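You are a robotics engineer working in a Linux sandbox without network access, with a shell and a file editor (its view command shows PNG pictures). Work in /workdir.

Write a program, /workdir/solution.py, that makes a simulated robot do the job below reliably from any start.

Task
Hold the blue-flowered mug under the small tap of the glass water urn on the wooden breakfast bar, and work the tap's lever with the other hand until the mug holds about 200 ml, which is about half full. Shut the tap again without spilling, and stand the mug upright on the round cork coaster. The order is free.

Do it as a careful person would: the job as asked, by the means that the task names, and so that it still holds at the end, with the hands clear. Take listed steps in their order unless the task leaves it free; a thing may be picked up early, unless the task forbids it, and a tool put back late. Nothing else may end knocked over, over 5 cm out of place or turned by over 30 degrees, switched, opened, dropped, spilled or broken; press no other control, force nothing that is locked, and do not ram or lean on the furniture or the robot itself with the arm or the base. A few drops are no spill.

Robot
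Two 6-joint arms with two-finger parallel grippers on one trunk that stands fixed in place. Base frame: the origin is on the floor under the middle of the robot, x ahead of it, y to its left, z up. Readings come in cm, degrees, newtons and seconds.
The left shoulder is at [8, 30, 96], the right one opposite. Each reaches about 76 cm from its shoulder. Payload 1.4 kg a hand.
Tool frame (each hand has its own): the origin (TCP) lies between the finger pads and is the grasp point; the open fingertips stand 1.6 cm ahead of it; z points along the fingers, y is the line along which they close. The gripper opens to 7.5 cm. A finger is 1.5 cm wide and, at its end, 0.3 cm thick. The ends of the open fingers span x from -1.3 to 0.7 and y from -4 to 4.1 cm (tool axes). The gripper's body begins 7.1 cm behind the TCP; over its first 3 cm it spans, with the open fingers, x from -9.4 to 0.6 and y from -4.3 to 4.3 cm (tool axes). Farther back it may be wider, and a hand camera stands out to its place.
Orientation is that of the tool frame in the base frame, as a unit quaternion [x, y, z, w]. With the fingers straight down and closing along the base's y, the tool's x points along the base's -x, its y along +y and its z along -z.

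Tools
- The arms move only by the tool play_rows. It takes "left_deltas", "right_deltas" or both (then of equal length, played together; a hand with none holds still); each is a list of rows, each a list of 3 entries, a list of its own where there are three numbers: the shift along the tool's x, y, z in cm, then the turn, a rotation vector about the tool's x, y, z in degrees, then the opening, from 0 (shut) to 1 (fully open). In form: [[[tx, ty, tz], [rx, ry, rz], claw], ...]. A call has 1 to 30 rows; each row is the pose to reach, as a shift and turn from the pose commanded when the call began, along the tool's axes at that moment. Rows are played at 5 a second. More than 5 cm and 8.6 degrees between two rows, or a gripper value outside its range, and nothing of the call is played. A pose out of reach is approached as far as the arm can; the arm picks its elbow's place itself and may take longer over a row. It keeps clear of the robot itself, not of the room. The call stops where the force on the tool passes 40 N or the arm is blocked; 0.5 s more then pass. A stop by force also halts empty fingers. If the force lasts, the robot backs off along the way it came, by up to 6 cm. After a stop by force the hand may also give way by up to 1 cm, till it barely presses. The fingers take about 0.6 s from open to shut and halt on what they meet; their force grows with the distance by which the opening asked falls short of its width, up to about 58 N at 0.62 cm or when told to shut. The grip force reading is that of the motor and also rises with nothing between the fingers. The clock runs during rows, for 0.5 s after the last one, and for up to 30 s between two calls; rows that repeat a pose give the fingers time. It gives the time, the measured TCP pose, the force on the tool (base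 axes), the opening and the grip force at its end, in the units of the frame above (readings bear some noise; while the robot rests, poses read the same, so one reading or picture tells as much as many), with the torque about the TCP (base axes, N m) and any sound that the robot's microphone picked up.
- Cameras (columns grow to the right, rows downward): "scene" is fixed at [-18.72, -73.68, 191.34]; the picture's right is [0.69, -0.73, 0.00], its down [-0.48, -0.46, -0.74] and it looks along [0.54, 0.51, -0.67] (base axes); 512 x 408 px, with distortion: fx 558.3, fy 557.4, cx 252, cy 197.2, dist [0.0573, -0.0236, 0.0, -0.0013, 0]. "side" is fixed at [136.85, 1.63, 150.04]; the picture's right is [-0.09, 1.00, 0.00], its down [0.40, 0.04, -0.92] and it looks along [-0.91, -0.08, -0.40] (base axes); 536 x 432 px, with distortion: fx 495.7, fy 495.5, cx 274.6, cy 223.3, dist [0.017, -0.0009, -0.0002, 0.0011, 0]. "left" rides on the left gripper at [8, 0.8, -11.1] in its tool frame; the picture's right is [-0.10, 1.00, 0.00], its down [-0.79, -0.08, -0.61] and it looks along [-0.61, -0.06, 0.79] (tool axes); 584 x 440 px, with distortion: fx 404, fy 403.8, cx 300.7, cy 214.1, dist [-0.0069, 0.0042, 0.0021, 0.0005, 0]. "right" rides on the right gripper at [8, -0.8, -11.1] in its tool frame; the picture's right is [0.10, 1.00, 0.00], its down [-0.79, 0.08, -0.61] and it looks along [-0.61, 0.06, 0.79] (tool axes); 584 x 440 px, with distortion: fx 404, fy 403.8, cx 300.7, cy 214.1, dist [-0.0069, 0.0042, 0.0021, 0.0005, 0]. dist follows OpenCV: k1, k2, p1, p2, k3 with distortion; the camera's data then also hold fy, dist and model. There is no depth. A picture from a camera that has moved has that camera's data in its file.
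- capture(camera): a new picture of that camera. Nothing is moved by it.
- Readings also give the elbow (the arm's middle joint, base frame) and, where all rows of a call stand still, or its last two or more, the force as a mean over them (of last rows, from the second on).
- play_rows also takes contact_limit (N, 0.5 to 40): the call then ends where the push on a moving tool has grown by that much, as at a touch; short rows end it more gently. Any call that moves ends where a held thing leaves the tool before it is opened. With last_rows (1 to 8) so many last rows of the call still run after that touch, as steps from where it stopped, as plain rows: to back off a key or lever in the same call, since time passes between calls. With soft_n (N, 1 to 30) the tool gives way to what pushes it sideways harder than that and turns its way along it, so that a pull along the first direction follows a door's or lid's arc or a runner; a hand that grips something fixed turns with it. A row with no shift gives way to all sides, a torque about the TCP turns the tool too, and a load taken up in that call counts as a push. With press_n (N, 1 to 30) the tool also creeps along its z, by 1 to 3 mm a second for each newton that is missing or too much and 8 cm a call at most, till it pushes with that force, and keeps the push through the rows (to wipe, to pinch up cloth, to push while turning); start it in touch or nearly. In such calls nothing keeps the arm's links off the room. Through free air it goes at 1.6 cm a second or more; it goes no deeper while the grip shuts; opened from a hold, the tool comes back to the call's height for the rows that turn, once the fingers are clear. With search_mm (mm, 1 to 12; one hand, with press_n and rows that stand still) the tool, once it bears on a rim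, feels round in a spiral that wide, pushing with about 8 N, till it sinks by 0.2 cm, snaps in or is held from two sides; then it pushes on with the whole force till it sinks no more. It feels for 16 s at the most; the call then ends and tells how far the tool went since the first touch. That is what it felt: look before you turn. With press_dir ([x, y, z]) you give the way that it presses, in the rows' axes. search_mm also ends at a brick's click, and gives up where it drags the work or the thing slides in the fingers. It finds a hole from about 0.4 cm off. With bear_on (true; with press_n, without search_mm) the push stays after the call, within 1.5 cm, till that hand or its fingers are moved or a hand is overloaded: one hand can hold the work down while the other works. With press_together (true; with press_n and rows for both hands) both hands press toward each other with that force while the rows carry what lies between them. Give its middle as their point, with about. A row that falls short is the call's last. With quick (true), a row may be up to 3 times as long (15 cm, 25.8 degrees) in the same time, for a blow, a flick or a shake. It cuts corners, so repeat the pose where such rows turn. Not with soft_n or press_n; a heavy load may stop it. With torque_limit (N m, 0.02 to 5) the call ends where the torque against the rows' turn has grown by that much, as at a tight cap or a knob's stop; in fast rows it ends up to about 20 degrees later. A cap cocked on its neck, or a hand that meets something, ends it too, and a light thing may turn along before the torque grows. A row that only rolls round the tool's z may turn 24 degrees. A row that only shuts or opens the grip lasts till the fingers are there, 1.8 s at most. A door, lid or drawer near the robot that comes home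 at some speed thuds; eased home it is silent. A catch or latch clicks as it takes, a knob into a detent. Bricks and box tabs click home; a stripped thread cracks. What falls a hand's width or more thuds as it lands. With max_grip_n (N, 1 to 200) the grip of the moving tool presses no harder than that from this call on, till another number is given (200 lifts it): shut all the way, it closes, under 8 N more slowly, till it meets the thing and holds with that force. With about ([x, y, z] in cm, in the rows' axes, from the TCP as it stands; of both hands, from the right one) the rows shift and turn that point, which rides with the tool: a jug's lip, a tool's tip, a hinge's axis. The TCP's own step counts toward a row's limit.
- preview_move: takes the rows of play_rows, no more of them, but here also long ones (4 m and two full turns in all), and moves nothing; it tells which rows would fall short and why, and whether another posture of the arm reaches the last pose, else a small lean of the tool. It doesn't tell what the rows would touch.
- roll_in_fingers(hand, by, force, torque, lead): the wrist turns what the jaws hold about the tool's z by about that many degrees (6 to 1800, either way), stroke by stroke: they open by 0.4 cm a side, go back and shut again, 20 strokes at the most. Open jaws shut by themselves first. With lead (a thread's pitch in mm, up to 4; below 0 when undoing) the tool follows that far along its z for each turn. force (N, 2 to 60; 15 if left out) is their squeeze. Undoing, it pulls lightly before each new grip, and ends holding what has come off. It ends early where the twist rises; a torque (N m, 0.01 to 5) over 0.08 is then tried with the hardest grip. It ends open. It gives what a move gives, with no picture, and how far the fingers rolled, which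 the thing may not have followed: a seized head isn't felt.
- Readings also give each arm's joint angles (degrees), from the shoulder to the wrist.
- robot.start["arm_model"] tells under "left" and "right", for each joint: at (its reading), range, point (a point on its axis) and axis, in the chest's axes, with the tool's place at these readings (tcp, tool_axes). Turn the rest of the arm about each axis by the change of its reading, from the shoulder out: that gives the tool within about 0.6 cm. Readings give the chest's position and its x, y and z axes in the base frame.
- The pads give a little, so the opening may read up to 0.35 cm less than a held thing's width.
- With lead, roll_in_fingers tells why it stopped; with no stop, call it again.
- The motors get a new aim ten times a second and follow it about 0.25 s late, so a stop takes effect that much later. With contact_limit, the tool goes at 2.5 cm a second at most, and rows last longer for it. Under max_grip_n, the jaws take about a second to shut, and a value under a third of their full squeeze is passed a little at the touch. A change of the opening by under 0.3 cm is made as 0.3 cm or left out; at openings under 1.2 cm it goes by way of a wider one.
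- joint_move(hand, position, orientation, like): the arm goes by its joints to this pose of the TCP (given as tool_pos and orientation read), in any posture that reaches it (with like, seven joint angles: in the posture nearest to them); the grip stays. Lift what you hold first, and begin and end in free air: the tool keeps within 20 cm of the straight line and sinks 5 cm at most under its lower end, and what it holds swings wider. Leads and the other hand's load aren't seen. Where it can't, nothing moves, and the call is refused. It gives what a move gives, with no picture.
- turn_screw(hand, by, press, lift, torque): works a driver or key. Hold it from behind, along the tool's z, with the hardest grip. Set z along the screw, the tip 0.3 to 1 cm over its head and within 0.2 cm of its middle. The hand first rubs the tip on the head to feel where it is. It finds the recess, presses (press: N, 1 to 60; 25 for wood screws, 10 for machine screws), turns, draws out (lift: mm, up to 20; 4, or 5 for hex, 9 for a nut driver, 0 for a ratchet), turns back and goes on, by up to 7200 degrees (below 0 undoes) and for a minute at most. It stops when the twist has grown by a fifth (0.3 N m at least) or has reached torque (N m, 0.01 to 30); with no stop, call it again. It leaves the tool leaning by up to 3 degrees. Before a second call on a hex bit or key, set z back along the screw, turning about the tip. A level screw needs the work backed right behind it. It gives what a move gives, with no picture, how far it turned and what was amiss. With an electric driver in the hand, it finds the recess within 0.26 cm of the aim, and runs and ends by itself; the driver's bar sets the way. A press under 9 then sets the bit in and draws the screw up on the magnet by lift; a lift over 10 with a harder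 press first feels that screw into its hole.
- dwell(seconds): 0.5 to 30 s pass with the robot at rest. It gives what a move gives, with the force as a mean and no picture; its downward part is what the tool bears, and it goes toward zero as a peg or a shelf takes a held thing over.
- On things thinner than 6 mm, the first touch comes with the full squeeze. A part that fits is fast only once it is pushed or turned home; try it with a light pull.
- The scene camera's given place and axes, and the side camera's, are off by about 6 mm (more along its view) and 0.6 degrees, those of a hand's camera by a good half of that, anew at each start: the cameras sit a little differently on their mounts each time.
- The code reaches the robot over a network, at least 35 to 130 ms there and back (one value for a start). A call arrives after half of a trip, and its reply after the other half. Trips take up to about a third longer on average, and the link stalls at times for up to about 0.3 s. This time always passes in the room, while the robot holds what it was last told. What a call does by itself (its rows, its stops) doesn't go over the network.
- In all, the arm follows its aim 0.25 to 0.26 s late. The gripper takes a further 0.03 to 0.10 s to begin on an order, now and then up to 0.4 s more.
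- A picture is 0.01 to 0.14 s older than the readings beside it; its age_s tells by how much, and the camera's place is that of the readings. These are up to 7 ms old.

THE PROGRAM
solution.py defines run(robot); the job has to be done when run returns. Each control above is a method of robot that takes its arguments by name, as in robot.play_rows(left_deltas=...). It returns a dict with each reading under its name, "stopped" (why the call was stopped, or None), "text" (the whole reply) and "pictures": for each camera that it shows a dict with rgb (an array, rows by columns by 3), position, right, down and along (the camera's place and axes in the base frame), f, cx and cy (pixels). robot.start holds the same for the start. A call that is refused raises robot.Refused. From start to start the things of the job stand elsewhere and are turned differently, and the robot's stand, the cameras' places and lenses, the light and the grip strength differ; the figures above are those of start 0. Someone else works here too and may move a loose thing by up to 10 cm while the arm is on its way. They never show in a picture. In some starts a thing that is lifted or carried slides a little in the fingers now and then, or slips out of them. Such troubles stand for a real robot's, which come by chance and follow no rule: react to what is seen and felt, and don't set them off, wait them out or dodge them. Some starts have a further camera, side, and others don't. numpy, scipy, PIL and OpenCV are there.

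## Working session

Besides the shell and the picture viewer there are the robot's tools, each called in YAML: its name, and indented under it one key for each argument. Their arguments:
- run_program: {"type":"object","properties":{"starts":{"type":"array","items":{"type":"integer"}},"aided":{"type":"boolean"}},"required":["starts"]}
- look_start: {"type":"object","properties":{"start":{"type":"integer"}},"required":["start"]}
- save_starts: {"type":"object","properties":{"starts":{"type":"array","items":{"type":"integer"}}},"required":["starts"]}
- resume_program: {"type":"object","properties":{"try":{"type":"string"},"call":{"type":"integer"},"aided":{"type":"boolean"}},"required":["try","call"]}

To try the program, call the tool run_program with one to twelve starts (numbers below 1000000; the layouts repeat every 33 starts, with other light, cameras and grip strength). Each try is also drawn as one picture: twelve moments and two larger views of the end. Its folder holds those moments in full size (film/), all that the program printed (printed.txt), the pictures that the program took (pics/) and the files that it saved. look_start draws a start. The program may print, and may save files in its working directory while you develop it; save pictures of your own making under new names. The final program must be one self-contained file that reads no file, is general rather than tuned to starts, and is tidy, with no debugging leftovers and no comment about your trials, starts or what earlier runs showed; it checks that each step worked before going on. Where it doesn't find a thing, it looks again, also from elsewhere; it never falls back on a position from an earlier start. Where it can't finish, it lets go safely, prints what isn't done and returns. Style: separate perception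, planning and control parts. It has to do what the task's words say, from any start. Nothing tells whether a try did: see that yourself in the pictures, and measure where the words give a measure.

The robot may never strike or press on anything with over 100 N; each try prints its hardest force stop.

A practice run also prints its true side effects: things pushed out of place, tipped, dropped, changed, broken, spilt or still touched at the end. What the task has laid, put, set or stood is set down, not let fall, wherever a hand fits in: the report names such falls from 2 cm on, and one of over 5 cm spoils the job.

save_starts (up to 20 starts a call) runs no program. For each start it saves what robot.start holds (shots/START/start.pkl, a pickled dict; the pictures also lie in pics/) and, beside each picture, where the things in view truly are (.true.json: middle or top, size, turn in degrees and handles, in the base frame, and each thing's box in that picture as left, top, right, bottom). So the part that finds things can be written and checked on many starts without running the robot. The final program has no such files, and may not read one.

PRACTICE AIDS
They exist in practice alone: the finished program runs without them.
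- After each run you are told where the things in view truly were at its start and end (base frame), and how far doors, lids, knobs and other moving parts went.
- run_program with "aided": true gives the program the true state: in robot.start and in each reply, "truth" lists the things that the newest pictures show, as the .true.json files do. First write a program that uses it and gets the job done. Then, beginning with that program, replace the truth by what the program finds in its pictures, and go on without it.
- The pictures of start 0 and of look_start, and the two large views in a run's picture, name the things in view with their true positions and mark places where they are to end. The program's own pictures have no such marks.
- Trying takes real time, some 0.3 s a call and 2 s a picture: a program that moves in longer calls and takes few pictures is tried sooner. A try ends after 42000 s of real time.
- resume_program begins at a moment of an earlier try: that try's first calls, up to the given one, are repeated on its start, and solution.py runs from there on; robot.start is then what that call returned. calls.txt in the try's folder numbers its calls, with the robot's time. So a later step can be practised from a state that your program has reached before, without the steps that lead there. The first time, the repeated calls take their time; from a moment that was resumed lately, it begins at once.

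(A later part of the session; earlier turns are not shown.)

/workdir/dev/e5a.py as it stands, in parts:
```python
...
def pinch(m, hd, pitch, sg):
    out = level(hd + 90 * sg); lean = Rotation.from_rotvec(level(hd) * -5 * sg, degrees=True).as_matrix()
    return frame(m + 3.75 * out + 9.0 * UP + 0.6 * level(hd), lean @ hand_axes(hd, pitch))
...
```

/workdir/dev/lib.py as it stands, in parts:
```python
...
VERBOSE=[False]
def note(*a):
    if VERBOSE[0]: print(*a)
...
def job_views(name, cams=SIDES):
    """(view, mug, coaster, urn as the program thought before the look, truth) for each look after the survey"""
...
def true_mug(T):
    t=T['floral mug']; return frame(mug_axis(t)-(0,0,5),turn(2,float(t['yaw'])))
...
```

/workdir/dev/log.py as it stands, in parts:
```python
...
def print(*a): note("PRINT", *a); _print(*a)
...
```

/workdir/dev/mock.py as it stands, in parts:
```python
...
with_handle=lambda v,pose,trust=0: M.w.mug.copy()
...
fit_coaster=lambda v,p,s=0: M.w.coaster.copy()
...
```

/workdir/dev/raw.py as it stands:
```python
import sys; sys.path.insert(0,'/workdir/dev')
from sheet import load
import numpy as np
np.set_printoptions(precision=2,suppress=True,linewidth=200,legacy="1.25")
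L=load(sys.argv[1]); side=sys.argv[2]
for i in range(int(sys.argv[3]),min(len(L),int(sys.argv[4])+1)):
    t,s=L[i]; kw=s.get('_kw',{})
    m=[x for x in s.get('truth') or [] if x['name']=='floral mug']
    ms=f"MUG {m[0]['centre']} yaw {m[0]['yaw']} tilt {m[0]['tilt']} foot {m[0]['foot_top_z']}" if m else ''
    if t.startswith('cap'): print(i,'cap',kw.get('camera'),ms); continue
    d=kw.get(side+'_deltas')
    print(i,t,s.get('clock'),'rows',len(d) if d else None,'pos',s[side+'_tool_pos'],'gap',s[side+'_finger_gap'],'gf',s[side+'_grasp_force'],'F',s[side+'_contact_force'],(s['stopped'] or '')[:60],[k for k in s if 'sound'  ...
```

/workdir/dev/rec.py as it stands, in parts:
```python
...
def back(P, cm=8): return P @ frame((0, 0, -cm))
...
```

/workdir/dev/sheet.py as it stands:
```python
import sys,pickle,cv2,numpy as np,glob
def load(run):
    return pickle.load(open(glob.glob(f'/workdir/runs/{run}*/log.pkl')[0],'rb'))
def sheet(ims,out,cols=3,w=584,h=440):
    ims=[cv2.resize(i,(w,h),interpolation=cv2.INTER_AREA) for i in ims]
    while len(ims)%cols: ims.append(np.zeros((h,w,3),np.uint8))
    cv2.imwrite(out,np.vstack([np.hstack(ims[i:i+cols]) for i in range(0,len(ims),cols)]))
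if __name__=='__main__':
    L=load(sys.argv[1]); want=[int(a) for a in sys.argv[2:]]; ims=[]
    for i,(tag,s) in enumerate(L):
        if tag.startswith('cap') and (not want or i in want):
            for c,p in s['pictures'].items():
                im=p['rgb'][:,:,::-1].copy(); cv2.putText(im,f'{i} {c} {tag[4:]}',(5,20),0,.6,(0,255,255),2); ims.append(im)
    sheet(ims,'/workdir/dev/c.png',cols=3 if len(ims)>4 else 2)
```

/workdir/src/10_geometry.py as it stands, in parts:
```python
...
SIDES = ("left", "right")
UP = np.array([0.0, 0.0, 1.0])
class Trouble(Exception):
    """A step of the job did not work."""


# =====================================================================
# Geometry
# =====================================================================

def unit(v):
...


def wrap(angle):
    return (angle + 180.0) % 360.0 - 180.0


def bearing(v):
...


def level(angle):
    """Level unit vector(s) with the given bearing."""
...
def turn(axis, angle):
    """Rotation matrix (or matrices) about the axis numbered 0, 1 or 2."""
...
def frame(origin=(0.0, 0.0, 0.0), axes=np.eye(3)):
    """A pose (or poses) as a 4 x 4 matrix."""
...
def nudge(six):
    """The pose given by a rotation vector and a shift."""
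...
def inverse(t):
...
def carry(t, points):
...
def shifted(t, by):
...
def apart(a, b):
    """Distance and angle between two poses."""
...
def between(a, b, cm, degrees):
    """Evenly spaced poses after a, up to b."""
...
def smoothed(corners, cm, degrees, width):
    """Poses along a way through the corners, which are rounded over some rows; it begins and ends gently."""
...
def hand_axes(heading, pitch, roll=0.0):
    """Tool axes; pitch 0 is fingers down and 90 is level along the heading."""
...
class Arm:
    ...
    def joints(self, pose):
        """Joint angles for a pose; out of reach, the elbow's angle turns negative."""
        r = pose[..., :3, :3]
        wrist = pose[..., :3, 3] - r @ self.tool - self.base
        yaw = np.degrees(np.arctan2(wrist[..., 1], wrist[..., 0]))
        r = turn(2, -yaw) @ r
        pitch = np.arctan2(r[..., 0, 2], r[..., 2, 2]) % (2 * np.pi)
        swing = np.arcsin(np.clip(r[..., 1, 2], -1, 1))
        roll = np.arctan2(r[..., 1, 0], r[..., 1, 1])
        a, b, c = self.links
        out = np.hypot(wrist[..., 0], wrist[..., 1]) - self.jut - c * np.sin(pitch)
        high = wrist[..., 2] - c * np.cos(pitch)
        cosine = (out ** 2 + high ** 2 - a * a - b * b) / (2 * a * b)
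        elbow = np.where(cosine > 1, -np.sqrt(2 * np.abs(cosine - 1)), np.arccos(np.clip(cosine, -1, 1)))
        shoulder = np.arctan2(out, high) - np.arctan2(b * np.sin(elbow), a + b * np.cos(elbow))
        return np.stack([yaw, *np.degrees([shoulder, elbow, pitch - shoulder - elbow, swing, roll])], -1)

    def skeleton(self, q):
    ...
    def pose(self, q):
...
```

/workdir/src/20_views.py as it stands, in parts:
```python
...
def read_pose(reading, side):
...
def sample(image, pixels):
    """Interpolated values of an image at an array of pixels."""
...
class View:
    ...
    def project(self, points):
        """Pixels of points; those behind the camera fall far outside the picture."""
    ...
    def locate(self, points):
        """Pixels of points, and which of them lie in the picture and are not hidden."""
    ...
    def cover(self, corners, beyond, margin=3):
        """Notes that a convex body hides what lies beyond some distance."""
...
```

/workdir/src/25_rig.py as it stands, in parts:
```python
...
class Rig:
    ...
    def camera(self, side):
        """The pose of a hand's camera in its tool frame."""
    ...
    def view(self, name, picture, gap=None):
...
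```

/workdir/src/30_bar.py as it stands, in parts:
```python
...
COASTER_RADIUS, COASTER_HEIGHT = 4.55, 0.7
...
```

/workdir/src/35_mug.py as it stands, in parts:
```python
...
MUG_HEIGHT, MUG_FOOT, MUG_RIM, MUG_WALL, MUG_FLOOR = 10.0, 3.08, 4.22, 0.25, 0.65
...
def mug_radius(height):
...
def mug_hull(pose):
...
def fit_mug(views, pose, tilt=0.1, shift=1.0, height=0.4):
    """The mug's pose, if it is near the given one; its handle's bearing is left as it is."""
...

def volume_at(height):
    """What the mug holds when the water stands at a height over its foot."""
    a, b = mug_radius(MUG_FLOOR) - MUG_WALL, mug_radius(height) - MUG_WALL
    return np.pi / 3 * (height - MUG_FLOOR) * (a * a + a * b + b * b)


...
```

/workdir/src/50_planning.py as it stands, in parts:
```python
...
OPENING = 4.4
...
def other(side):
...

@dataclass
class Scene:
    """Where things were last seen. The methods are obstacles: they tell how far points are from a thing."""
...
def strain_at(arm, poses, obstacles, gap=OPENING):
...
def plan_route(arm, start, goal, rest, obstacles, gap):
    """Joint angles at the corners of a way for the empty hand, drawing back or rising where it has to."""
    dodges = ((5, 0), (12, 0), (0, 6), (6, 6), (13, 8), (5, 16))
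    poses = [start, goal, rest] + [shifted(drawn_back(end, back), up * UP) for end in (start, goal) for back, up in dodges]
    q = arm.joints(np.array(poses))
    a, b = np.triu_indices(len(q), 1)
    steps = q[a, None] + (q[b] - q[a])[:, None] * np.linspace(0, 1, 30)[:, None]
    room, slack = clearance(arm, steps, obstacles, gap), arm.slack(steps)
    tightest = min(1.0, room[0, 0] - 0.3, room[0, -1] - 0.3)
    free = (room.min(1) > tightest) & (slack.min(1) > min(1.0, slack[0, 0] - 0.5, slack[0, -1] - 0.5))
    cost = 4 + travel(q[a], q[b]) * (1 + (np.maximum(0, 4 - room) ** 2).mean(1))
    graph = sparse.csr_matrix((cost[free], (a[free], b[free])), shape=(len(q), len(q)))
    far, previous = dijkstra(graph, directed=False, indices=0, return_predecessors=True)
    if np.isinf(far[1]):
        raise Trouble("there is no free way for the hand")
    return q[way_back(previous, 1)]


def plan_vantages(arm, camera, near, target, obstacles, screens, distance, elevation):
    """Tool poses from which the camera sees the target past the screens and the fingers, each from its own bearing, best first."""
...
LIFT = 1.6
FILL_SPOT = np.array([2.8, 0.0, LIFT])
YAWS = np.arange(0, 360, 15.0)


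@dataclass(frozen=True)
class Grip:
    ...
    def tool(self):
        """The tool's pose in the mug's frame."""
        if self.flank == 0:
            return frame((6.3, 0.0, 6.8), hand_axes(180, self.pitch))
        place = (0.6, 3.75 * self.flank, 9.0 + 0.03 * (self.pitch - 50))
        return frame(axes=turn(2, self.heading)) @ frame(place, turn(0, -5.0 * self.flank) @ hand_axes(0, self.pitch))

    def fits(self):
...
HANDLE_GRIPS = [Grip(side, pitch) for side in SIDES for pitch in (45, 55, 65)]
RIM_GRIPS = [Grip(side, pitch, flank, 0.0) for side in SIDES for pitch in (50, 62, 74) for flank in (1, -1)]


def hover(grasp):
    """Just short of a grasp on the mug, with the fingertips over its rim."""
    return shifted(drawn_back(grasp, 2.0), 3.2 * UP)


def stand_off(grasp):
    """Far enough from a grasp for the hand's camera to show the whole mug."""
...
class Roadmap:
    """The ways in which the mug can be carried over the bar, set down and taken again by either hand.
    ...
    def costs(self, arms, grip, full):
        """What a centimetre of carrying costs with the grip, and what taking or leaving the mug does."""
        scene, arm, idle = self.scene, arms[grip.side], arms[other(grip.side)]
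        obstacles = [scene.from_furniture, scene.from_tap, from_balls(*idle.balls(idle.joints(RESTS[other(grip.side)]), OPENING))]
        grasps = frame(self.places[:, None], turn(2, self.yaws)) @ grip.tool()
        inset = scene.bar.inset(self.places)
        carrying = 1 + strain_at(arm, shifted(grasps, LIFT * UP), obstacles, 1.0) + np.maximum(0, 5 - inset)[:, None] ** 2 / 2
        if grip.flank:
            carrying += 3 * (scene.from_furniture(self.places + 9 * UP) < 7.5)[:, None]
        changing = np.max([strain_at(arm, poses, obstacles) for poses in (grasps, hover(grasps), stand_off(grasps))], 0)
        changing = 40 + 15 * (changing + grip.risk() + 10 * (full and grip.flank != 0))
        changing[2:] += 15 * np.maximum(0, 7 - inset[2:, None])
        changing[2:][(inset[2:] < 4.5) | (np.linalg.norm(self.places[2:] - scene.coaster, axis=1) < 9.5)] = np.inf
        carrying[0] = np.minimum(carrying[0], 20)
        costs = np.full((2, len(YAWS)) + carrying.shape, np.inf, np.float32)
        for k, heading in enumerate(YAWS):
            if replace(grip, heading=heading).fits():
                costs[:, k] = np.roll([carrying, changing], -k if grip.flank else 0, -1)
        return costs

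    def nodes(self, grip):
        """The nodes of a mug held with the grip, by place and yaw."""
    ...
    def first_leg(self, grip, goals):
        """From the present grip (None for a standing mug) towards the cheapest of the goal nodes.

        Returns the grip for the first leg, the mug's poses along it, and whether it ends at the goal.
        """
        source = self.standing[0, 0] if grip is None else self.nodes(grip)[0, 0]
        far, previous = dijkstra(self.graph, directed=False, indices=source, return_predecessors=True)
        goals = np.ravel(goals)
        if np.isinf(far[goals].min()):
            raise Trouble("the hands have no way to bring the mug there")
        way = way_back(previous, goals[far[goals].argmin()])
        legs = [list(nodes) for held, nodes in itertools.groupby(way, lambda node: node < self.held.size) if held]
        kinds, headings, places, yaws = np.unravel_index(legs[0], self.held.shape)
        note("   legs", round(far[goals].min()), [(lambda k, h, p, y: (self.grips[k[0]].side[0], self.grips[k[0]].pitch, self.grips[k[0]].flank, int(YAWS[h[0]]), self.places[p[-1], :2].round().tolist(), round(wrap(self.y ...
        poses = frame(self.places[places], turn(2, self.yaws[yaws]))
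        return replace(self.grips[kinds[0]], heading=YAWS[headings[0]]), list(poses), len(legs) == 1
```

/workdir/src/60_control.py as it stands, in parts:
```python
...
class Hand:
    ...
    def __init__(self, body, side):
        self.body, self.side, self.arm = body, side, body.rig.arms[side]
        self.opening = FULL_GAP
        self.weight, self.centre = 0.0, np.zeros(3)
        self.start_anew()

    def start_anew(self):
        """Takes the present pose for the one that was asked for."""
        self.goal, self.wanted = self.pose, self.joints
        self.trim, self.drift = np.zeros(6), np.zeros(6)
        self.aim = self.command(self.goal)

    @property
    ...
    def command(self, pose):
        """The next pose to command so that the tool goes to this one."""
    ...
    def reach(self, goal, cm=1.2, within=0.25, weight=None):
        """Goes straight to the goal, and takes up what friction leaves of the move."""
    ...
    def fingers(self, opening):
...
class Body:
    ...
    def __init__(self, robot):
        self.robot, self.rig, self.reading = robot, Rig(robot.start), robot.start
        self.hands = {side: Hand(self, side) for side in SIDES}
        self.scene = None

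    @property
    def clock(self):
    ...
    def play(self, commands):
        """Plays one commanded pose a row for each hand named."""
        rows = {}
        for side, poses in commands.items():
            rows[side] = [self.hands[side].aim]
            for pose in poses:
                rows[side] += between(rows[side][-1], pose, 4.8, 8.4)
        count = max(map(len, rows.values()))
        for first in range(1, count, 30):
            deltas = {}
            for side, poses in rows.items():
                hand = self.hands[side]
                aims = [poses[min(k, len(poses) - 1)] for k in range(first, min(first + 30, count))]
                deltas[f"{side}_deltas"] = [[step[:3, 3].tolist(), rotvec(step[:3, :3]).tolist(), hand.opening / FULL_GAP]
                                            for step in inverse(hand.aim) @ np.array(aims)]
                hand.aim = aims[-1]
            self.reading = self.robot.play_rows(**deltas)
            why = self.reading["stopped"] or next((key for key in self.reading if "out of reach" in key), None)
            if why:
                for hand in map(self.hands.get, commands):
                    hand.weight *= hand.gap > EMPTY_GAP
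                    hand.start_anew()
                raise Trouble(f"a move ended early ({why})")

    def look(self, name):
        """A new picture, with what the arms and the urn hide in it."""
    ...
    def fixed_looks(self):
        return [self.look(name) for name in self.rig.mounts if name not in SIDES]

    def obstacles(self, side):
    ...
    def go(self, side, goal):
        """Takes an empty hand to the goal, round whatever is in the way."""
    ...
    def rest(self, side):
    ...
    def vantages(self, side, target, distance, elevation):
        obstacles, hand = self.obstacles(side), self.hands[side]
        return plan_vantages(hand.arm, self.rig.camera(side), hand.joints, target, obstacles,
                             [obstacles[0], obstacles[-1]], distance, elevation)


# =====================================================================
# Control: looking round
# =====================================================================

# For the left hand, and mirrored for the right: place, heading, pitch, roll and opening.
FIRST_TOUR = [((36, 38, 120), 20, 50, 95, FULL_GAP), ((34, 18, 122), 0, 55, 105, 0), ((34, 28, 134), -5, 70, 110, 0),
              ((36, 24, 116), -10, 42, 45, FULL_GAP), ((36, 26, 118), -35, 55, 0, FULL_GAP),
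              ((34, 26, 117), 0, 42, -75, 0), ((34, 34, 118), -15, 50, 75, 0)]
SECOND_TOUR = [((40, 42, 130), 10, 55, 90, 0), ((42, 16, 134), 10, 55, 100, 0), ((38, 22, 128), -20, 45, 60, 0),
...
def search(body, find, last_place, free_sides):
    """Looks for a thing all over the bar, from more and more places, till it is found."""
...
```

```bash
cd /workdir; grep -v "reach\|fingers" runs/023_start68/out.txt | cut -c1-200
```

```text
  #0 [0.0] __init__ None
at 61.8 [58.32, -33.43, 102.86] 4.42 0.0 [59.1, -29.1, 100.0] 133.0 0
shut 63.1 [58.57, -33.32, 102.93] 1.07 59.5 [59.3, -29.3, 100.0] 131.0 1
lift 64.9 [58.58, -33.37, 104.49] 1.05 58.8 [59.3, -29.4, 101.4] 130.0 3
0 66.1 [57.5, -31.2, 104.4] 1.05 58.9 [58.2, -27.4, 101.2] 130.0 3
1 67.4 [56.56, -29.33, 104.83] 1.32 0.0 [57.7, -26.1, 100.3] 124.0 11
2 68.6 [55.57, -27.4, 104.42] 0.68 58.9 [57.7, -23.9, 100.1] 119.0 7
3 69.9 [56.66, -29.48, 104.62] 0.68 59.0 [58.8, -25.9, 100.5] 118.0 8
4 71.1 [57.51, -31.47, 104.53] 0.68 58.9 [59.6, -27.9, 100.4] 118.0 7
5 72.3 [58.46, -33.47, 104.48] 0.68 58.9 [60.6, -29.9, 100.4] 118.0 7
down 75.7 [58.61, -33.44, 104.04] 0.68 58.8 [60.9, -29.9, 100.1] 118.0 8
open 77.0 [58.5, -33.53, 103.95] 4.38 0.1 [61.4, -30.5, 100.0] 114.0 0
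away 78.6 [58.38, -33.53, 107.84] 4.38 0.0 [61.4, -30.5, 100.0] 114.0 0
STOP 20 stopped in row 8 (right hand): the arm was blocked (hand on something outside); the commanded pose is now the measured one
Traceback (most recent call last):
  File "solution.py", line 1738, in run
    _run(r)
    ~~~~^^^
  File "solution.py", line 1756, in _run
    go(robot, body)
    ~~^^^^^^^^^^^^^
  File "solution.py", line 1771, in go
  File "solution.py", line 1711, in g
    out = f(self, *a, **k)
  File "solution.py", line 1186, in follow
    self.body.play({self.side: self.commands(poses, weight)})
    ~~~~~~~~~~~~~~^^^^^^^^^^^^^^^^^^^^^^^^^^^^^^^^^^^^^^^^^^^
  File "solution.py", line 1249, in play
    raise Trouble(f"a move ended early ({why})")
<run_path>.Trouble: a move ended early (stopped in row 8 (right hand): the arm was blocked (hand on something outside); the commanded pose is now the measured one)

END 81.4 21 2
```

```bash
cd /workdir; python3 dev/raw.py 023_start68 right 17 21; tail -22 runs/023_start68/out.txt | head -3 | cut -c1-200; python3 - <<'EOF'
import sys; sys.path.insert(0,'/workdir/dev')
from sheet import load
L=load('023_start68'); print(L[20][1]['text'][:900]); print(L[20][1]['_kw']['right_deltas'][-1], len(L[20][1]['_kw']['right_deltas'])); print(L[18][1]['right_joint angles'])
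EOF
ls runs/023_start68/film
```

```text
17 play_rows 77.0 rows 2 pos [58.5, -33.53, 103.95] gap 4.38 gf 0.1 F [-2.5, -1.0, -0.6]  [] MUG [61.4, -30.5, 100.0] yaw 114.0 tilt 0 foot [95.0, 105.0]
18 play_rows 78.6 rows 5 pos [58.38, -33.53, 107.84] gap 4.38 gf 0.0 F [-7.3, -1.5, -4.2]  [] MUG [61.4, -30.5, 100.0] yaw 114.0 tilt 0 foot [95.0, 105.0]
19 cap right MUG [61.4, -30.5, 100.0] yaw 114.0 tilt 0 foot [95.0, 105.0]
20 play_rows 81.4 rows 8 pos [59.8, -34.79, 101.81] gap 4.38 gf 0.2 F [-0.5, 0.1, 1.8] stopped in row 8 (right hand): the arm was blocked (hand on  [] MUG [61.5, -30.3, 100.1] yaw 106.0 tilt 2 foot [94.8, 105.3]
  File "solution.py", line 1738, in run
    _run(r)
    ~~~~^^^
clock: 81.4
left_tool_pos: [31.35, 41.39, 109.91]
left_orientation: [0.025, 0.925, 0.019, 0.378]
left_contact_force: [-0.5, 0.6, 0.7]
left_ft_torque: [-0.02, -0.03, -0.02]
left_finger_gap: 0.0
left_grasp_force: 39.7
left_joint angles: [-32.8, -21.9, 0.0, 102.2, 59.7, 68.6, -28.1]
left_elbow: [-0.58, 25.69, 120.49]
right_tool_pos: [59.8, -34.79, 101.81]
right_orientation: [0.486, 0.731, -0.269, 0.397]
right_contact_force: [-0.5, 0.1, 1.8]
right_ft_torque: [0.17, -0.11, 0.03]
right_finger_gap: 4.38
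right_grasp_force: 0.2
right_joint angles: [6.9, 60.1, 0.0, 14.8, 82.7, 144.3, 62.6]
right_elbow: [30.7, -27.0, 109.08]
right joints allow a turn about the tool's z of: [0.0, 0.0]
chest position: [0.01, 0.01, 95.99]
chest axes: [[1.0, 0.0, 0.0001], [0.0, 1.0, 0.0], [-0.0001, 0.0, 1.0]]
stops so far: 1
stopped in row 8 (right hand): the arm was blocked (hand on something outside); the commanded p
[[14.551550373652859, -1.686535996442906, 11.763292628333405], [25.408707022449146, 6.022495327219422, -3.082632317279248], 0.5866666666666667] 8
[4.7, 36.2, 0.0, 43.9, 61.7, 127.6, 41.4]
00_0s.png
01_7s.png
02_12s.png
03_17s.png
04_28s.png
05_42s.png
06_57s.png
07_63s.png
08_69s.png
09_74s.png
10_81s.png
11_81s.png
```

View /workdir/runs/023_start68/film.png

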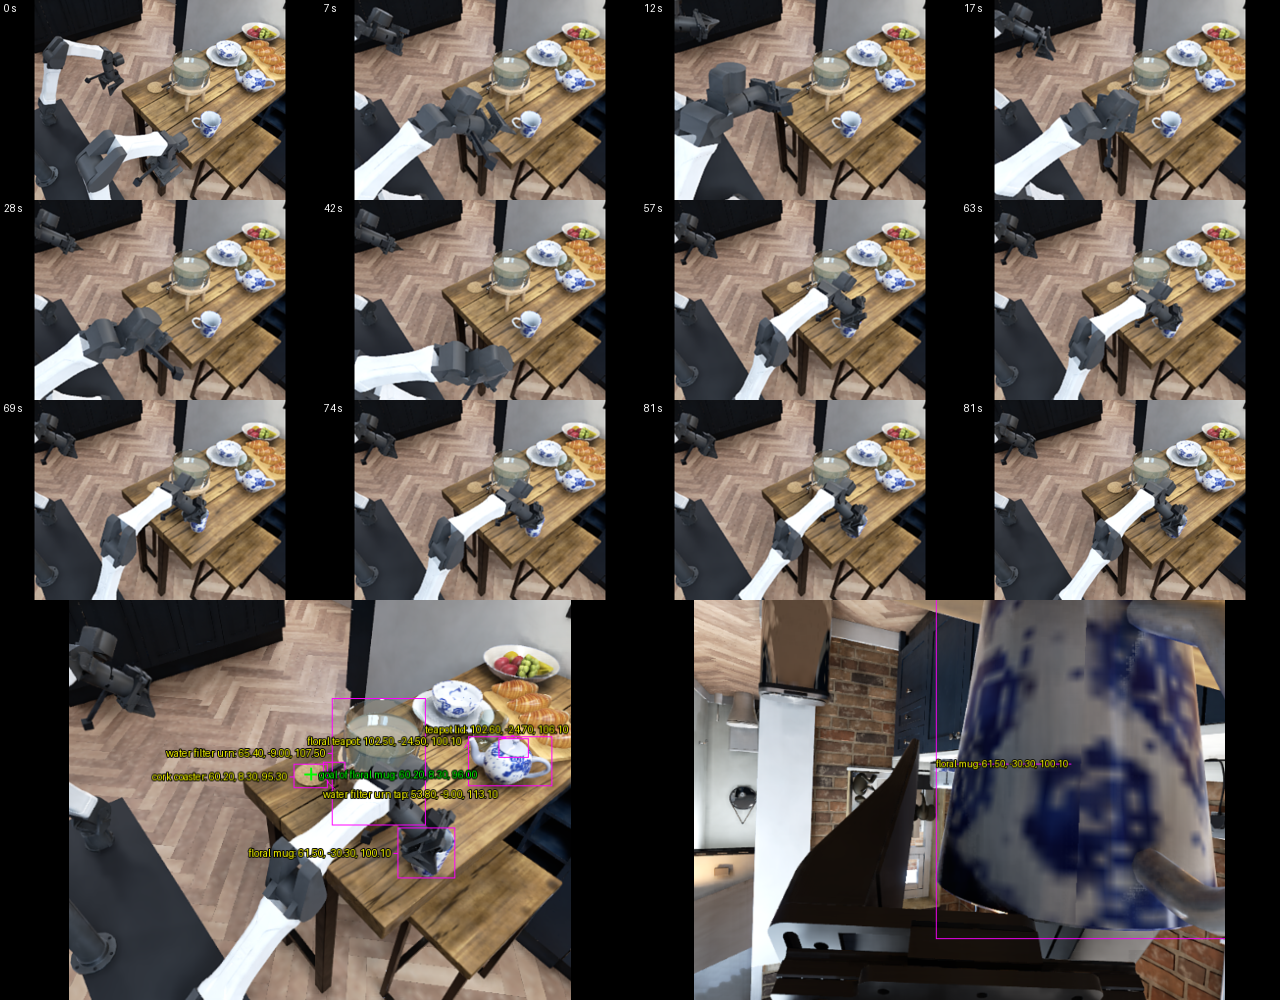

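```bash
cd /workdir; python3 - <<'EOF'
p='src/10_geometry.py'; s=open(p).read()
s=s.replace('''        elbow = np.where(cosine > 1, -np.sqrt(2 * np.abs(cosine - 1)), np.arccos(np.clip(cosine, -1, 1)))
        shoulder = np.arctan2(out, high) - np.arctan2(b * np.sin(elbow), a + b * np.cos(elbow))
        return np.stack([yaw, *np.degrees([shoulder, elbow, pitch - shoulder - elbow, swing, roll])], -1)
''','''        elbow, short = np.arccos(np.clip(cosine, -1, 1)), np.sqrt(2 * np.maximum(cosine - 1, 0))
        shoulder = np.arctan2(out, high) - np.arctan2(b * np.sin(elbow), a + b * np.cos(elbow))
        return np.stack([yaw, *np.degrees([shoulder, elbow - short, pitch - shoulder - elbow, swing, roll])], -1)
''')
open(p,'w').write(s)
p='src/35_mug.py'; s=open(p).read()
s=s.replace('''def volume_at(''','''class Pattern:
    """The flowers on the near side of the mug, by which its slides in the fingers are followed."""

    SPREAD = np.array([4.0, 6.0, 4.0, 0.3, 0.2, 0.3])

    def __init__(self, view, mug):
        heights = np.arange(0.8, 9.7, 0.25)[:, None, None]
        out = level(bearing(carry(inverse(mug), view.eye)) + np.arange(-60, 61, 4.0))
        points = mug_radius(heights) * out + heights * UP
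        pixels, shown = view.locate(carry(mug, points))
        self.points, self.tones = points[shown], sample(cv2.GaussianBlur(view.flowers, (0, 0), 4), pixels[shown])

    def follow(self, view, mug, tool):
        """The mug's pose, if it has stayed near the given one in the tool's pinch."""
        image = cv2.GaussianBlur(view.flowers, (0, 0), 4)

        def placed(x):
            return tool @ nudge(x * self.SPREAD) @ inverse(tool) @ mug

        def tones(x):
            return sample(image, view.project(carry(placed(x), self.points)))

        x = least_squares(lambda x: np.r_[3 * (tones(x) - self.tones), x], np.zeros(6), loss="soft_l1", max_nfev=30).x
        alike = np.corrcoef(tones(x), self.tones)[0, 1]
        note("   pattern", x * self.SPREAD, round(alike, 2), len(self.points))
        return placed(x) if alike > 0.75 else None


def volume_at(''')
open(p,'w').write(s)
EOF
cd dev; cat > t47.py <<'EOF'
from lib import *
VERBOSE[0]=True
for name,sets in (('014_start68',((36,38),(92,94),(92,67))),('014_start67',((70,72),(95,97,101,122,139,144,146))),('014_start69',((49,51),(72,74,76,93,107,112,115)))):
    J={v.i:(v,M,T) for v,M,C,U,T in job_views(name)}
    for s in sets:
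        v0,M,T=J[s[0]]; M=fit_mug([v0],true_mug(T),shift=1.3,height=.7); P=Pattern(v0,M); ih=inverse(v0.tool)@M
        for i in s[1:]:
            t=time.time(); v=J[i][0]; m=P.follow(v,v.tool@ih,v.tool); print(name,s[0],i,'tilt',None if m is None else np.degrees(np.arccos(m[2,2])).round(1),'true',J[i][2]['floral mug']['tilt'],round(time.time()-t,2))
EOF
python3 t47.py
```

```text
   fit_mug ['right'] [-0.01  0.    0.42 -0.56 -0.2 ] 0.78 66 1.0 31.0
   pattern [-2.02  0.44 -0.08 -0.    0.03 -0.04] 0.07 770
014_start68 36 38 tilt None true 5 0.03
   fit_mug ['left'] [-0.    0.    0.47  0.23 -0.31] 0.76 72 0.98 39.0
   pattern [ 0.06  2.41  0.07  0.05  0.01 -0.  ] 0.96 838
014_start68 92 94 tilt 6.7 true 9 0.03
   fit_mug ['left'] [-0.    0.    0.47  0.23 -0.31] 0.76 72 0.98 39.0
   pattern [-0.65  0.37 -0.28 -0.03  0.04 -0.05] 0.0 838
014_start68 92 67 tilt None true 4 0.01
   fit_mug ['right'] [ 0.    0.    0.36  0.45 -0.2 ] 0.71 42 1.0 32.0
   pattern [ 0.21 -2.35  0.26  0.    0.07  0.03] 0.89 696
014_start67 70 72 tilt 1.0 true 2 0.01
   fit_mug ['left'] [0.01 0.   1.25 0.54 0.07] 0.69 71 0.98 38.0
   pattern [ 0.24  2.56  0.04  0.03  0.01 -0.01] 0.98 832
014_start67 95 97 tilt 4.0 true 5 0.03
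   pattern [ 0.25  2.82  0.08  0.02 -0.   -0.01] 0.98 832
014_start67 95 101 tilt 2.7 true 3 0.03
   pattern [ 0.37  2.47 -0.06  0.02  0.    0.04] 0.98 832
014_start67 95 122 tilt 2.0 true 3 0.03
   pattern [ 0.48  2.91 -0.03  0.    0.    0.04] 0.97 832
014_start67 95 139 tilt 2.2 true 3 0.03
   pattern [ 0.34  2.99  0.02  0.02  0.01 -0.  ] 0.98 832
014_start67 95 144 tilt 2.9 true 3 0.03
   pattern [0.31 2.83 0.   0.03 0.01 0.  ] 0.97 832
014_start67 95 146 tilt 3.5 true 4 0.02
   fit_mug ['right'] [-0.01  0.    0.57 -0.16 -0.2 ] 0.58 64 1.0 33.0
   pattern [-0.    0.06 -0.02  0.   -0.   -0.  ] 0.97 827
014_start69 49 51 tilt 4.5 true 4 0.03
   fit_mug ['left'] [ 0.01  0.    1.57 -0.73 -0.09] 0.75 72 0.99 41.0
   pattern [-0.12 -0.13  0.05  0.01  0.   -0.01] 0.97 863
014_start69 72 74 tilt 3.0 true 4 0.01
   pattern [-0.02 -0.08  0.   -0.    0.01 -0.  ] 0.97 863
014_start69 72 76 tilt 3.6 true 5 0.01
   pattern [-0.08 -0.26  0.05  0.   -0.    0.  ] 0.97 863
014_start69 72 93 tilt 3.9 true 5 0.02
   pattern [ 0.01 -0.34  0.04  0.01  0.01 -0.01] 0.97 863
014_start69 72 107 tilt 3.8 true 5 0.01
   pattern [-0.02  2.64 -0.1   0.03  0.01  0.01] 0.95 863
014_start69 72 112 tilt 8.4 true 10 0.02
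   pattern [ 0.    2.62 -0.01  0.04  0.    0.01] 0.96 863
014_start69 72 115 tilt 5.0 true 7 0.02
```

```bash
cd /workdir; python3 - <<'EOF'
p='src/50_planning.py'; s=open(p).read()
s=s.replace('''        place = (0.6, 3.75 * self.flank, 9.0 + 0.03 * (self.pitch - 50))
        return frame(axes=turn(2, self.heading)) @ frame(place, turn(0, -5.0 * self.flank) @ hand_axes(0, self.pitch))
''','''        place = (1.0, 3.5 * self.flank, PINCH_HEIGHTS[self.pitch])
        return frame(axes=turn(2, self.heading)) @ frame(place, turn(0, -5.0 * self.flank) @ hand_axes(0, self.pitch))

    def short_of(self, grasp, cm):
        """A pose some way behind the grasp, with the fingertips clear of the rim."""
        rise = MUG_HEIGHT + 2.4 - PINCH_HEIGHTS[self.pitch] if self.flank else 0.25 * cm
        return shifted(grasp, rise * UP - cm * unit(grasp[..., :3, 2] * (1, 1, 0)))
''')
s=s.replace('''YAWS = np.arange(0, 360, 15.0)
''','''YAWS = np.arange(0, 360, 15.0)
PINCH_HEIGHTS = {50: 7.6, 62: 8.8, 74: 9.65}  # by the hand's pitch: as deep as the finger fits into the mug
HOVER, STAND_OFF = 3.2, 9.0  # how far short of a grasp the hand stops to look
''')
s=s.replace('for pitch in (50, 62, 74) for flank','for pitch in PINCH_HEIGHTS for flank')
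a=s.index('def hover(grasp)'); b=s.index('@dataclass\nclass Station')
s=s[:a]+s[b:]
s=s.replace('''        changing = np.max([strain_at(arm, poses, obstacles) for poses in (grasps, hover(grasps), stand_off(grasps))], 0)
''','''        approach = grasps, grip.short_of(grasps, HOVER), grip.short_of(grasps, STAND_OFF)
        changing = np.max([strain_at(arm, poses, obstacles) for poses in approach], 0)
''')
open(p,'w').write(s)

p='src/60_control.py'; s=open(p).read()
s=s.replace('''        self.weight, self.centre = 0.0, np.zeros(3)
        self.start_anew()

    def start_anew(self):
        """Takes the present pose for the one that was asked for."""
        self.goal, self.wanted = self.pose, self.joints
        self.trim, self.drift = np.zeros(6), np.zeros(6)
        self.aim = self.command(self.goal)
''','''        self.centre = np.zeros(3)  # of the weight borne, in the tool frame
        self.start_anew()

    def start_anew(self):
        """Takes the present pose for the commanded one, as the robot does after a stop."""
        self.weight, self.arm.bend = 0.0, np.zeros(6)
        self.goal, self.wanted = self.pose, self.joints
        self.trim, self.drift = np.zeros(6), np.zeros(6)
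        self.aim = read_pose(self.body.reading, self.side)
''')
s=s.replace('''                for hand in map(self.hands.get, commands):
                    hand.weight *= hand.gap > EMPTY_GAP
                    hand.start_anew()
''','''                for side in commands:
                    self.hands[side].start_anew()
''')
s=s.replace('''        return plan_vantages(hand.arm, self.rig.camera(side), hand.joints, target, obstacles,
                             [obstacles[0], obstacles[-1]], distance, elevation)
''','''        return plan_vantages(hand.arm, self.rig.camera(side), hand.joints, target, obstacles,
                             [obstacles[0], obstacles[-1]], distance, elevation)

    def visit(self, side, target, distance, elevation, count):
        """Takes a hand to some vantages on the target, one after the other."""
        for vantage in self.vantages(side, target, distance, elevation)[:count]:
            try:
                self.go(side, vantage)
            except NoWay:
                continue
            yield vantage
''')
open(p,'w').write(s)

p='src/10_geometry.py'; s=open(p).read()
s=s.replace('''    """A step of the job did not work."""
''','''    """A step of the job did not work."""


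class NoWay(Trouble):
    """No move to some place could be planned."""
''')
open(p,'w').write(s)
p='src/50_planning.py'; s=open(p).read()
s=s.replace('raise Trouble("there is no free way','raise NoWay("there is no free way').replace('raise Trouble("the hands have no way','raise NoWay("the hands have no way')
open(p,'w').write(s)
EOF
cat > src/65_mug_control.py <<'EOF'


# =====================================================================
# Control: handling the mug
# =====================================================================

MUG_WEIGHT, WATER_WEIGHT = 2.3, 0.0098  # N, and N per ml
EMPTY_GAP, WIDEST_GAP = 0.12, 1.8  # the fingers' gap on the mug or the lever lies between these


class Carrier:
    """Takes, carries and sets down the mug, handing it on by way of the bar where one grip will not do."""

    def __init__(self, body):
        self.body, self.scene = body, body.scene
        self.grip = self.pattern = None
        self.in_hand = None  # the mug's pose in the holding tool's frame
        self.floor = None  # the bar's height as the holding hand finds it
        self.water = 0.0

    @property
    def hand(self):
        return self.body.hands[self.grip.side]

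    @property
    def weight(self):
        return MUG_WEIGHT + WATER_WEIGHT * self.water

    def off_coaster(self, mug):
        return np.linalg.norm((mug[:3, 3] - self.scene.coaster)[:2])

    def ground(self, mug):
        """The height of the coaster over the bar, if the mug is above it."""
        return COASTER_HEIGHT * (self.off_coaster(mug) < COASTER_RADIUS + MUG_FOOT)

    def lifted(self, mug):
        """The mug's pose, upright and just clear of the bar and of the coaster if that is near."""
        near = self.off_coaster(mug) < COASTER_RADIUS + MUG_FOOT + 3
        return frame((*mug[:2, 3], self.floor + LIFT + COASTER_HEIGHT * near), turn(2, bearing(mug[:3, 0])))

    def sight(self, side, handle=False):
        """Measures the standing mug with a hand's camera; returns how far it is from where it was expected."""
        view = self.body.look(side)
        mug = fit_mug([view], self.scene.mug, shift=1.3, height=0.5)
        if mug is None:
            raise Trouble("the mug is not where it was")
        if handle:
            turned = with_handle([view] + self.body.fixed_looks(), mug, trust=0.25)
            mug = mug if turned is None else turned
        far, angle = apart(mug, self.scene.mug)
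        self.scene.mug = mug
        return far, angle

    def pick_up(self, grip):
        body, hand = self.body, self.body.hands[grip.side]
        body.rest(other(grip.side))
        hand.opening = OPENING
        body.go(grip.side, grip.short_of(self.scene.mug @ grip.tool(), STAND_OFF))
        if self.sight(grip.side, handle=True)[1] > 20:
            raise Trouble("the mug's handle is not where it was")
        for _ in range(3):
            hand.reach(grip.short_of(self.scene.mug @ grip.tool(), HOVER), within=0.4)
            if self.sight(grip.side)[0] < 0.7:
                break
        else:
            raise Trouble("the mug does not keep its place")
        mug = self.scene.mug
        self.grip, self.in_hand, self.floor = grip, inverse(grip.tool()), mug[2, 3] - self.ground(mug)
        hand.reach(mug @ grip.tool(), cm=0.7)
        if not EMPTY_GAP < hand.fingers(0.0) < WIDEST_GAP:
            raise Trouble("the fingers missed the mug")
        view = body.look(grip.side)
        seated = fit_mug([view], mug, tilt=2.0 if grip.flank else 0.1, shift=0.4, height=0.15)
        mug = mug if seated is None else seated
        self.in_hand, self.pattern = inverse(hand.pose) @ mug, Pattern(view, mug)
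        hand.centre = carry(self.in_hand, (0.3, 0, 4.5))
        hand.reach(shifted(hand.goal, LIFT * UP), cm=0.3, within=0.5, weight=self.weight)
        self.check_hold()

    def check_hold(self):
        """Measures how the mug lies in the fingers now."""
        hand = self.hand
        mug = self.pattern.follow(self.body.look(hand.side), hand.pose @ self.in_hand, hand.pose)
        if mug is None or hand.gap < EMPTY_GAP or apart(mug @ self.grip.tool(), hand.pose)[1] > 14:
            raise Trouble("the mug has slipped")
        self.scene.mug, self.in_hand = mug, inverse(hand.pose) @ mug

    def hold_at(self, mug):
        """Brings the held mug to a nearby pose."""
        self.hand.reach(mug @ inverse(self.in_hand), cm=0.6, within=0.35, weight=self.weight)
        self.scene.mug = self.hand.pose @ self.in_hand

    def carry_along(self, poses):
        """Carries the mug low over the bar, and checks the hold every hand's width."""
        corners = [self.hand.goal @ self.in_hand] + [self.lifted(pose) for pose in poses]
        way = [pose for a, b in zip(corners, corners[1:]) for pose in between(a, b, 2.0, 8.0)]
        for piece in np.array_split(way, np.ceil(len(way) / 7)):
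            piece = smoothed([self.hand.goal @ self.in_hand, *piece], 1.1, 4.1, 5)
            self.hand.follow([pose @ inverse(self.in_hand) for pose in piece])
            self.check_hold()
        self.hold_at(corners[-1])

    def set_down(self):
        """Lowers the mug till it bears its own weight, lets go and draws back."""
        hand, grip = self.hand, self.grip
        if hand.opening == 0 and hand.gap > EMPTY_GAP:
            mug = hand.goal @ self.in_hand
            self.scene.mug = frame((*mug[:2, 3], self.floor + self.ground(mug)), turn(2, bearing(mug[:3, 0])))
            hand.follow(smoothed([hand.goal, self.scene.mug @ inverse(self.in_hand)], 0.35, 2.0, 3))
            hand.follow([shifted(hand.goal, -0.2 * UP)] * 6, weight=0.0)
        self.grip, hand.weight = None, 0.0
        hand.fingers(OPENING)
        hand.follow(smoothed([hand.goal] + [grip.short_of(hand.pose, cm) for cm in (HOVER, STAND_OFF)], 1.0, 4.0, 1))

    def bring(self, goal, grip=None):
        """Carries the mug to the goal pose: held with the grip, or else held in any way in which it can be set down there."""
        for _ in range(8):
            roadmap = Roadmap(self.body.rig.arms, self.scene, goal[:3, 3], self.water > 0)
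            ends = roadmap.standing[1]
            if grip:
                ends = roadmap.nodes(grip)[1, np.abs(wrap(roadmap.yaws - bearing(goal[:3, 0]))).argmin()]
            first_grip, poses, arrives = roadmap.first_leg(self.grip, ends)
            if self.grip is None:
                self.pick_up(first_grip)
            if arrives and grip:
                poses[-1] = goal
            self.carry_along(poses[1:] or poses)
            if arrives:
                return
            self.set_down()
            self.sight(first_grip.side, handle=True)
        raise Trouble("the mug does not get there")

    def coaster_in(self, view):
        """Where the coaster is, measured against the mug in the same picture."""
        scene = self.scene
        mug = fit_mug([view], scene.mug, tilt=1.0, shift=1.3, height=0.7)
        if mug is None:
            return None
        view.cover(mug_hull(mug), np.linalg.norm(mug[:3, 3] - view.eye) - MUG_RIM)
        skew = (mug - scene.mug)[:3, 3]
        top = self.floor + COASTER_HEIGHT if self.grip else scene.mug[2, 3]
        coaster = fit_coaster([view], np.r_[scene.coaster[:2], top] + skew, 1.3)
        return None if coaster is None else coaster - skew

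    def sight_coaster(self, free_sides):
        """Looks for the coaster under the mug, then anywhere on the bar; returns how far the mug is from its middle."""
        body, scene = self.body, self.scene
        hand_views = (body.look(side) for side in free_sides for _ in body.visit(side, scene.coaster + 3 * UP, 32.0, 42.0, 3))
        fixed_views = (body.look(name) for name in body.fixed_cameras)
        coaster = next((c for c in map(self.coaster_in, itertools.chain(hand_views, fixed_views)) if c is not None), None)
        scene.coaster = search(body, find_coaster, scene.coaster, free_sides) if coaster is None else coaster
        return self.off_coaster(scene.mug)

    def stand_on_coaster(self):
        body, scene = self.body, self.scene
        nearer_first = sorted(SIDES, key=lambda side: np.linalg.norm(body.hands[side].arm.base - scene.coaster))
        for _ in range(5):
            if self.grip is None and self.off_coaster(scene.mug) < COASTER_RADIUS:
                if self.sight_coaster(nearer_first) < COASTER_RADIUS - MUG_FOOT:
                    return
            self.bring(frame(scene.coaster))
            helper = other(self.grip.side)
            near = self.sight_coaster([helper]) < 3.0
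            body.rest(helper)
            if near:
                self.check_hold()
                self.hold_at(self.lifted(frame(scene.coaster, scene.mug[:3, :3])))
                self.set_down()
        raise Trouble("the mug does not stand well on the coaster")

    def recover(self):
        """Sets the mug down if it is held, takes the hands away, and finds the mug again."""
        if self.grip:
            self.set_down()
        for side in SIDES:
            self.body.rest(side)
        self.scene.mug = search(self.body, find_mug, carry(self.scene.mug, (0, 0, 5)), SIDES)
EOF
python3 - <<'EOF'
p='/workdir/src/60_control.py'; s=open(p).read()
s=s.replace('''        self.scene = None

    @property''','''        self.fixed_cameras = [name for name in self.rig.mounts if name not in SIDES]
        self.scene = None

    @property''')
s=s.replace('return [self.look(name) for name in self.rig.mounts if name not in SIDES]','return [self.look(name) for name in self.fixed_cameras]')
open(p,'w').write(s)
EOF
cat dev/mock.py
```

```text
exec(open('/workdir/dev/lib.py').read())
import traceback
S=pickle.load(open('/workdir/dev/scenes.pkl','rb'))
Arm.friction=lambda s,q: np.zeros(6); Arm.STIFFNESS=np.full(6,1e9)
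class Mock:
    class Refused(Exception): pass
    def __init__(s,k,slip=None,move=None):
        name,bp,u,c,m=S[k]; s.start=pickle.load(open(f'/workdir/shots/{k}/start.pkl','rb')); m=m.copy(); m[2,3]=u[2,3]; c=c.copy(); c[2]=u[2,3]+.7
        s.w=Scene(Bar(bp),u,c,m); s.rig=Rig(s.start); s.T={x:read_pose(s.start,x) for x in SIDES}; s.gap={x:7.5 for x in SIDES}
        s.clock=0; s.held=None; s.lever=None; s.angle=0; s.water=0; s.n=0; s.pics=0; s.worst={}; s.grips=[]; s.slip=slip; s.move=move; s.carried=0
    def reading(s,why=None):
        r=dict(clock=s.clock,stopped=why)
        for x in SIDES: r[x+'_tool_pos']=s.T[x][:3,3]; r[x+'_orientation']=Rotation.from_matrix(s.T[x][:3,:3]).as_quat(); r[x+'_finger_gap']=s.gap[x]
        return r
    def tick(s,dt): s.clock+=dt; s.water+=0.3*max(0,s.angle-3)*dt
    def low(s,key,v):
        if v<s.worst.get(key,(99,))[0]: s.worst[key]=(round(float(v),1),s.n)
    def play_rows(s,**kw):
        s.n+=1; T0=dict(s.T); rows={k.split('_')[0]:v for k,v in kw.items()}
        for i in range(len(next(iter(rows.values())))):
            for x,r in rows.items():
                T=T0[x]@nudge(np.r_[r[i][1],r[i][0]]); f,a=apart(T,s.T[x]); assert f<=5 and a<=8.6 and len(r)<=30; s.T[x]=T; g=r[i][2]*7.5
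                if g==0 and s.gap[x]>1:
                    p=carry(inverse(s.w.mug),T[:3,3]); q=carry(inverse(s.w.urn),T[:3,3]); s.gap[x]=0
                    if np.linalg.norm(p-(6.3,0,6.8))<1 or (abs(np.hypot(*p[:2])-3.8)<.6 and 8<p[2]<10.2): s.held=(x,inverse(T)@s.w.mug); s.gap[x]=.7; s.grips.append(x[0]+('H' if p[2]<8 else 'R'))
                    elif np.linalg.norm(q-(3.3,0,18.4))<1.5: s.lever=x; s.gap[x]=.78
                elif g>0:
                    s.gap[x]=g
                    if s.held and s.held[0]==x: s.held=None; s.drop()
                    if s.lever==x: s.lever=None
                if s.held and s.held[0]==x:
                    s.w.mug=T@s.held[1]; s.carried+=1; s.low('inset',s.w.bar.inset(s.w.mug[:3,3])); s.low('mug-urn',s.w.from_furniture(s.w.mug[:3,3]+9*UP)-4.2)
                    if s.carried==s.slip: s.held=None; s.gap[x]=0; s.drop(); return s.reading('the held thing left the tool')
                if s.lever==x: s.angle=max(0,wrap(bearing(T[:3,2])-bearing(-s.w.urn[:3,0])))
                if s.move is not None and s.surveyed and np.linalg.norm(T[:3,3]-s.w.mug[:3,3]-5*UP)<14: s.w.mug=shifted(s.w.mug,s.move); s.move=None
            B={x:s.rig.arms[x].balls(s.rig.arms[x].joints(s.T[x]),s.gap[x]) for x in SIDES}
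            for x in rows:
                c,r=B[x]; s.low('furn',(s.w.from_furniture(c)-r).min()); s.low('arms',(from_balls(*B[other(x)])(c)-r).min()); s.low('slack',s.rig.arms[x].slack(s.rig.arms[x].joints(s.T[x])))
                s.low('tap',(s.w.from_tap(c)-r)[6 if np.linalg.norm(carry(inverse(s.w.urn),s.T[x][:3,3])-(3.3,0,18.4))<6 else 0:].min())
                s.low('mug',(s.w.from_mug(c)-r)[6 if np.linalg.norm(s.T[x][:3,3]-s.w.mug[:3,3]-8*UP)<10 else 0:].min())
            s.tick(.2)
        s.tick(.6); return s.reading()
    def drop(s):
        m=s.w.mug; s.w.mug=frame((*m[:2,3],s.w.urn[2,3]+.7*(np.linalg.norm((m[:3,3]-s.w.coaster)[:2])<5)),turn(2,bearing(m[:3,0])))
    def capture(s,camera):
        s.pics+=1; p=dict(s.start['pictures'][camera]); p['rgb']=p['rgb'][:16,:16]
        if camera in SIDES:
            C=s.T[camera]@s.rig.seats[camera]; p.update(position=C[:3,3],right=C[:3,0],down=C[:3,1],along=C[:3,2])
        return dict(pictures={camera:p})
def survey(body):
    raise_hands(body); tour(body,FIRST_TOUR); w=M.w; body.scene=Scene(w.bar,w.urn,w.coaster.copy(),w.mug.copy()); M.surveyed=True
def fit_mug(v,pose,**k): return M.w.mug.copy() if apart(pose,M.w.mug)[0]<3 else None
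with_handle=lambda v,pose,trust=0: M.w.mug.copy()
find_mug=lambda v,bar: M.w.mug.copy()
fit_urn=lambda v,pose,**k: M.w.urn
lever_angle=lambda v,u: M.angle
water_in=lambda v,p: M.water if M.water>35 else None
fit_coaster=lambda v,p,s=0: M.w.coaster.copy()
args=[a for a in sys.argv[1:] if a[0]!='-']; VERBOSE[0]='-v' in sys.argv; rng=np.random.default_rng(len(sys.argv))
for k in [int(a) for a in args] or sorted(S):
    M=Mock(k); M.surveyed=False; t0=time.time()
    if '-s' in sys.argv: M.slip=int(rng.integers(10,170))
    if '-m' in sys.argv:
        while True:
            d=rng.uniform(6,10)*level(rng.uniform(0,360)); p=M.w.mug[:3,3]+d
            if M.w.bar.inset(p)>4 and M.w.from_furniture(p+20*UP)>8: M.move=d; break
    try: run(M)
    except Exception: traceback.print_exc()
    print(k,f'{M.clock:.0f}s calls {M.n} pics {M.pics} water {M.water:.0f} off {np.linalg.norm((M.w.mug[:3,3]-M.w.coaster)[:2]):.1f}',' '.join(M.grips),{a:(b if b[0]<1 else b[0]) for a,b in M.worst.items()},f'{time.time()-t0:.0f}')
```

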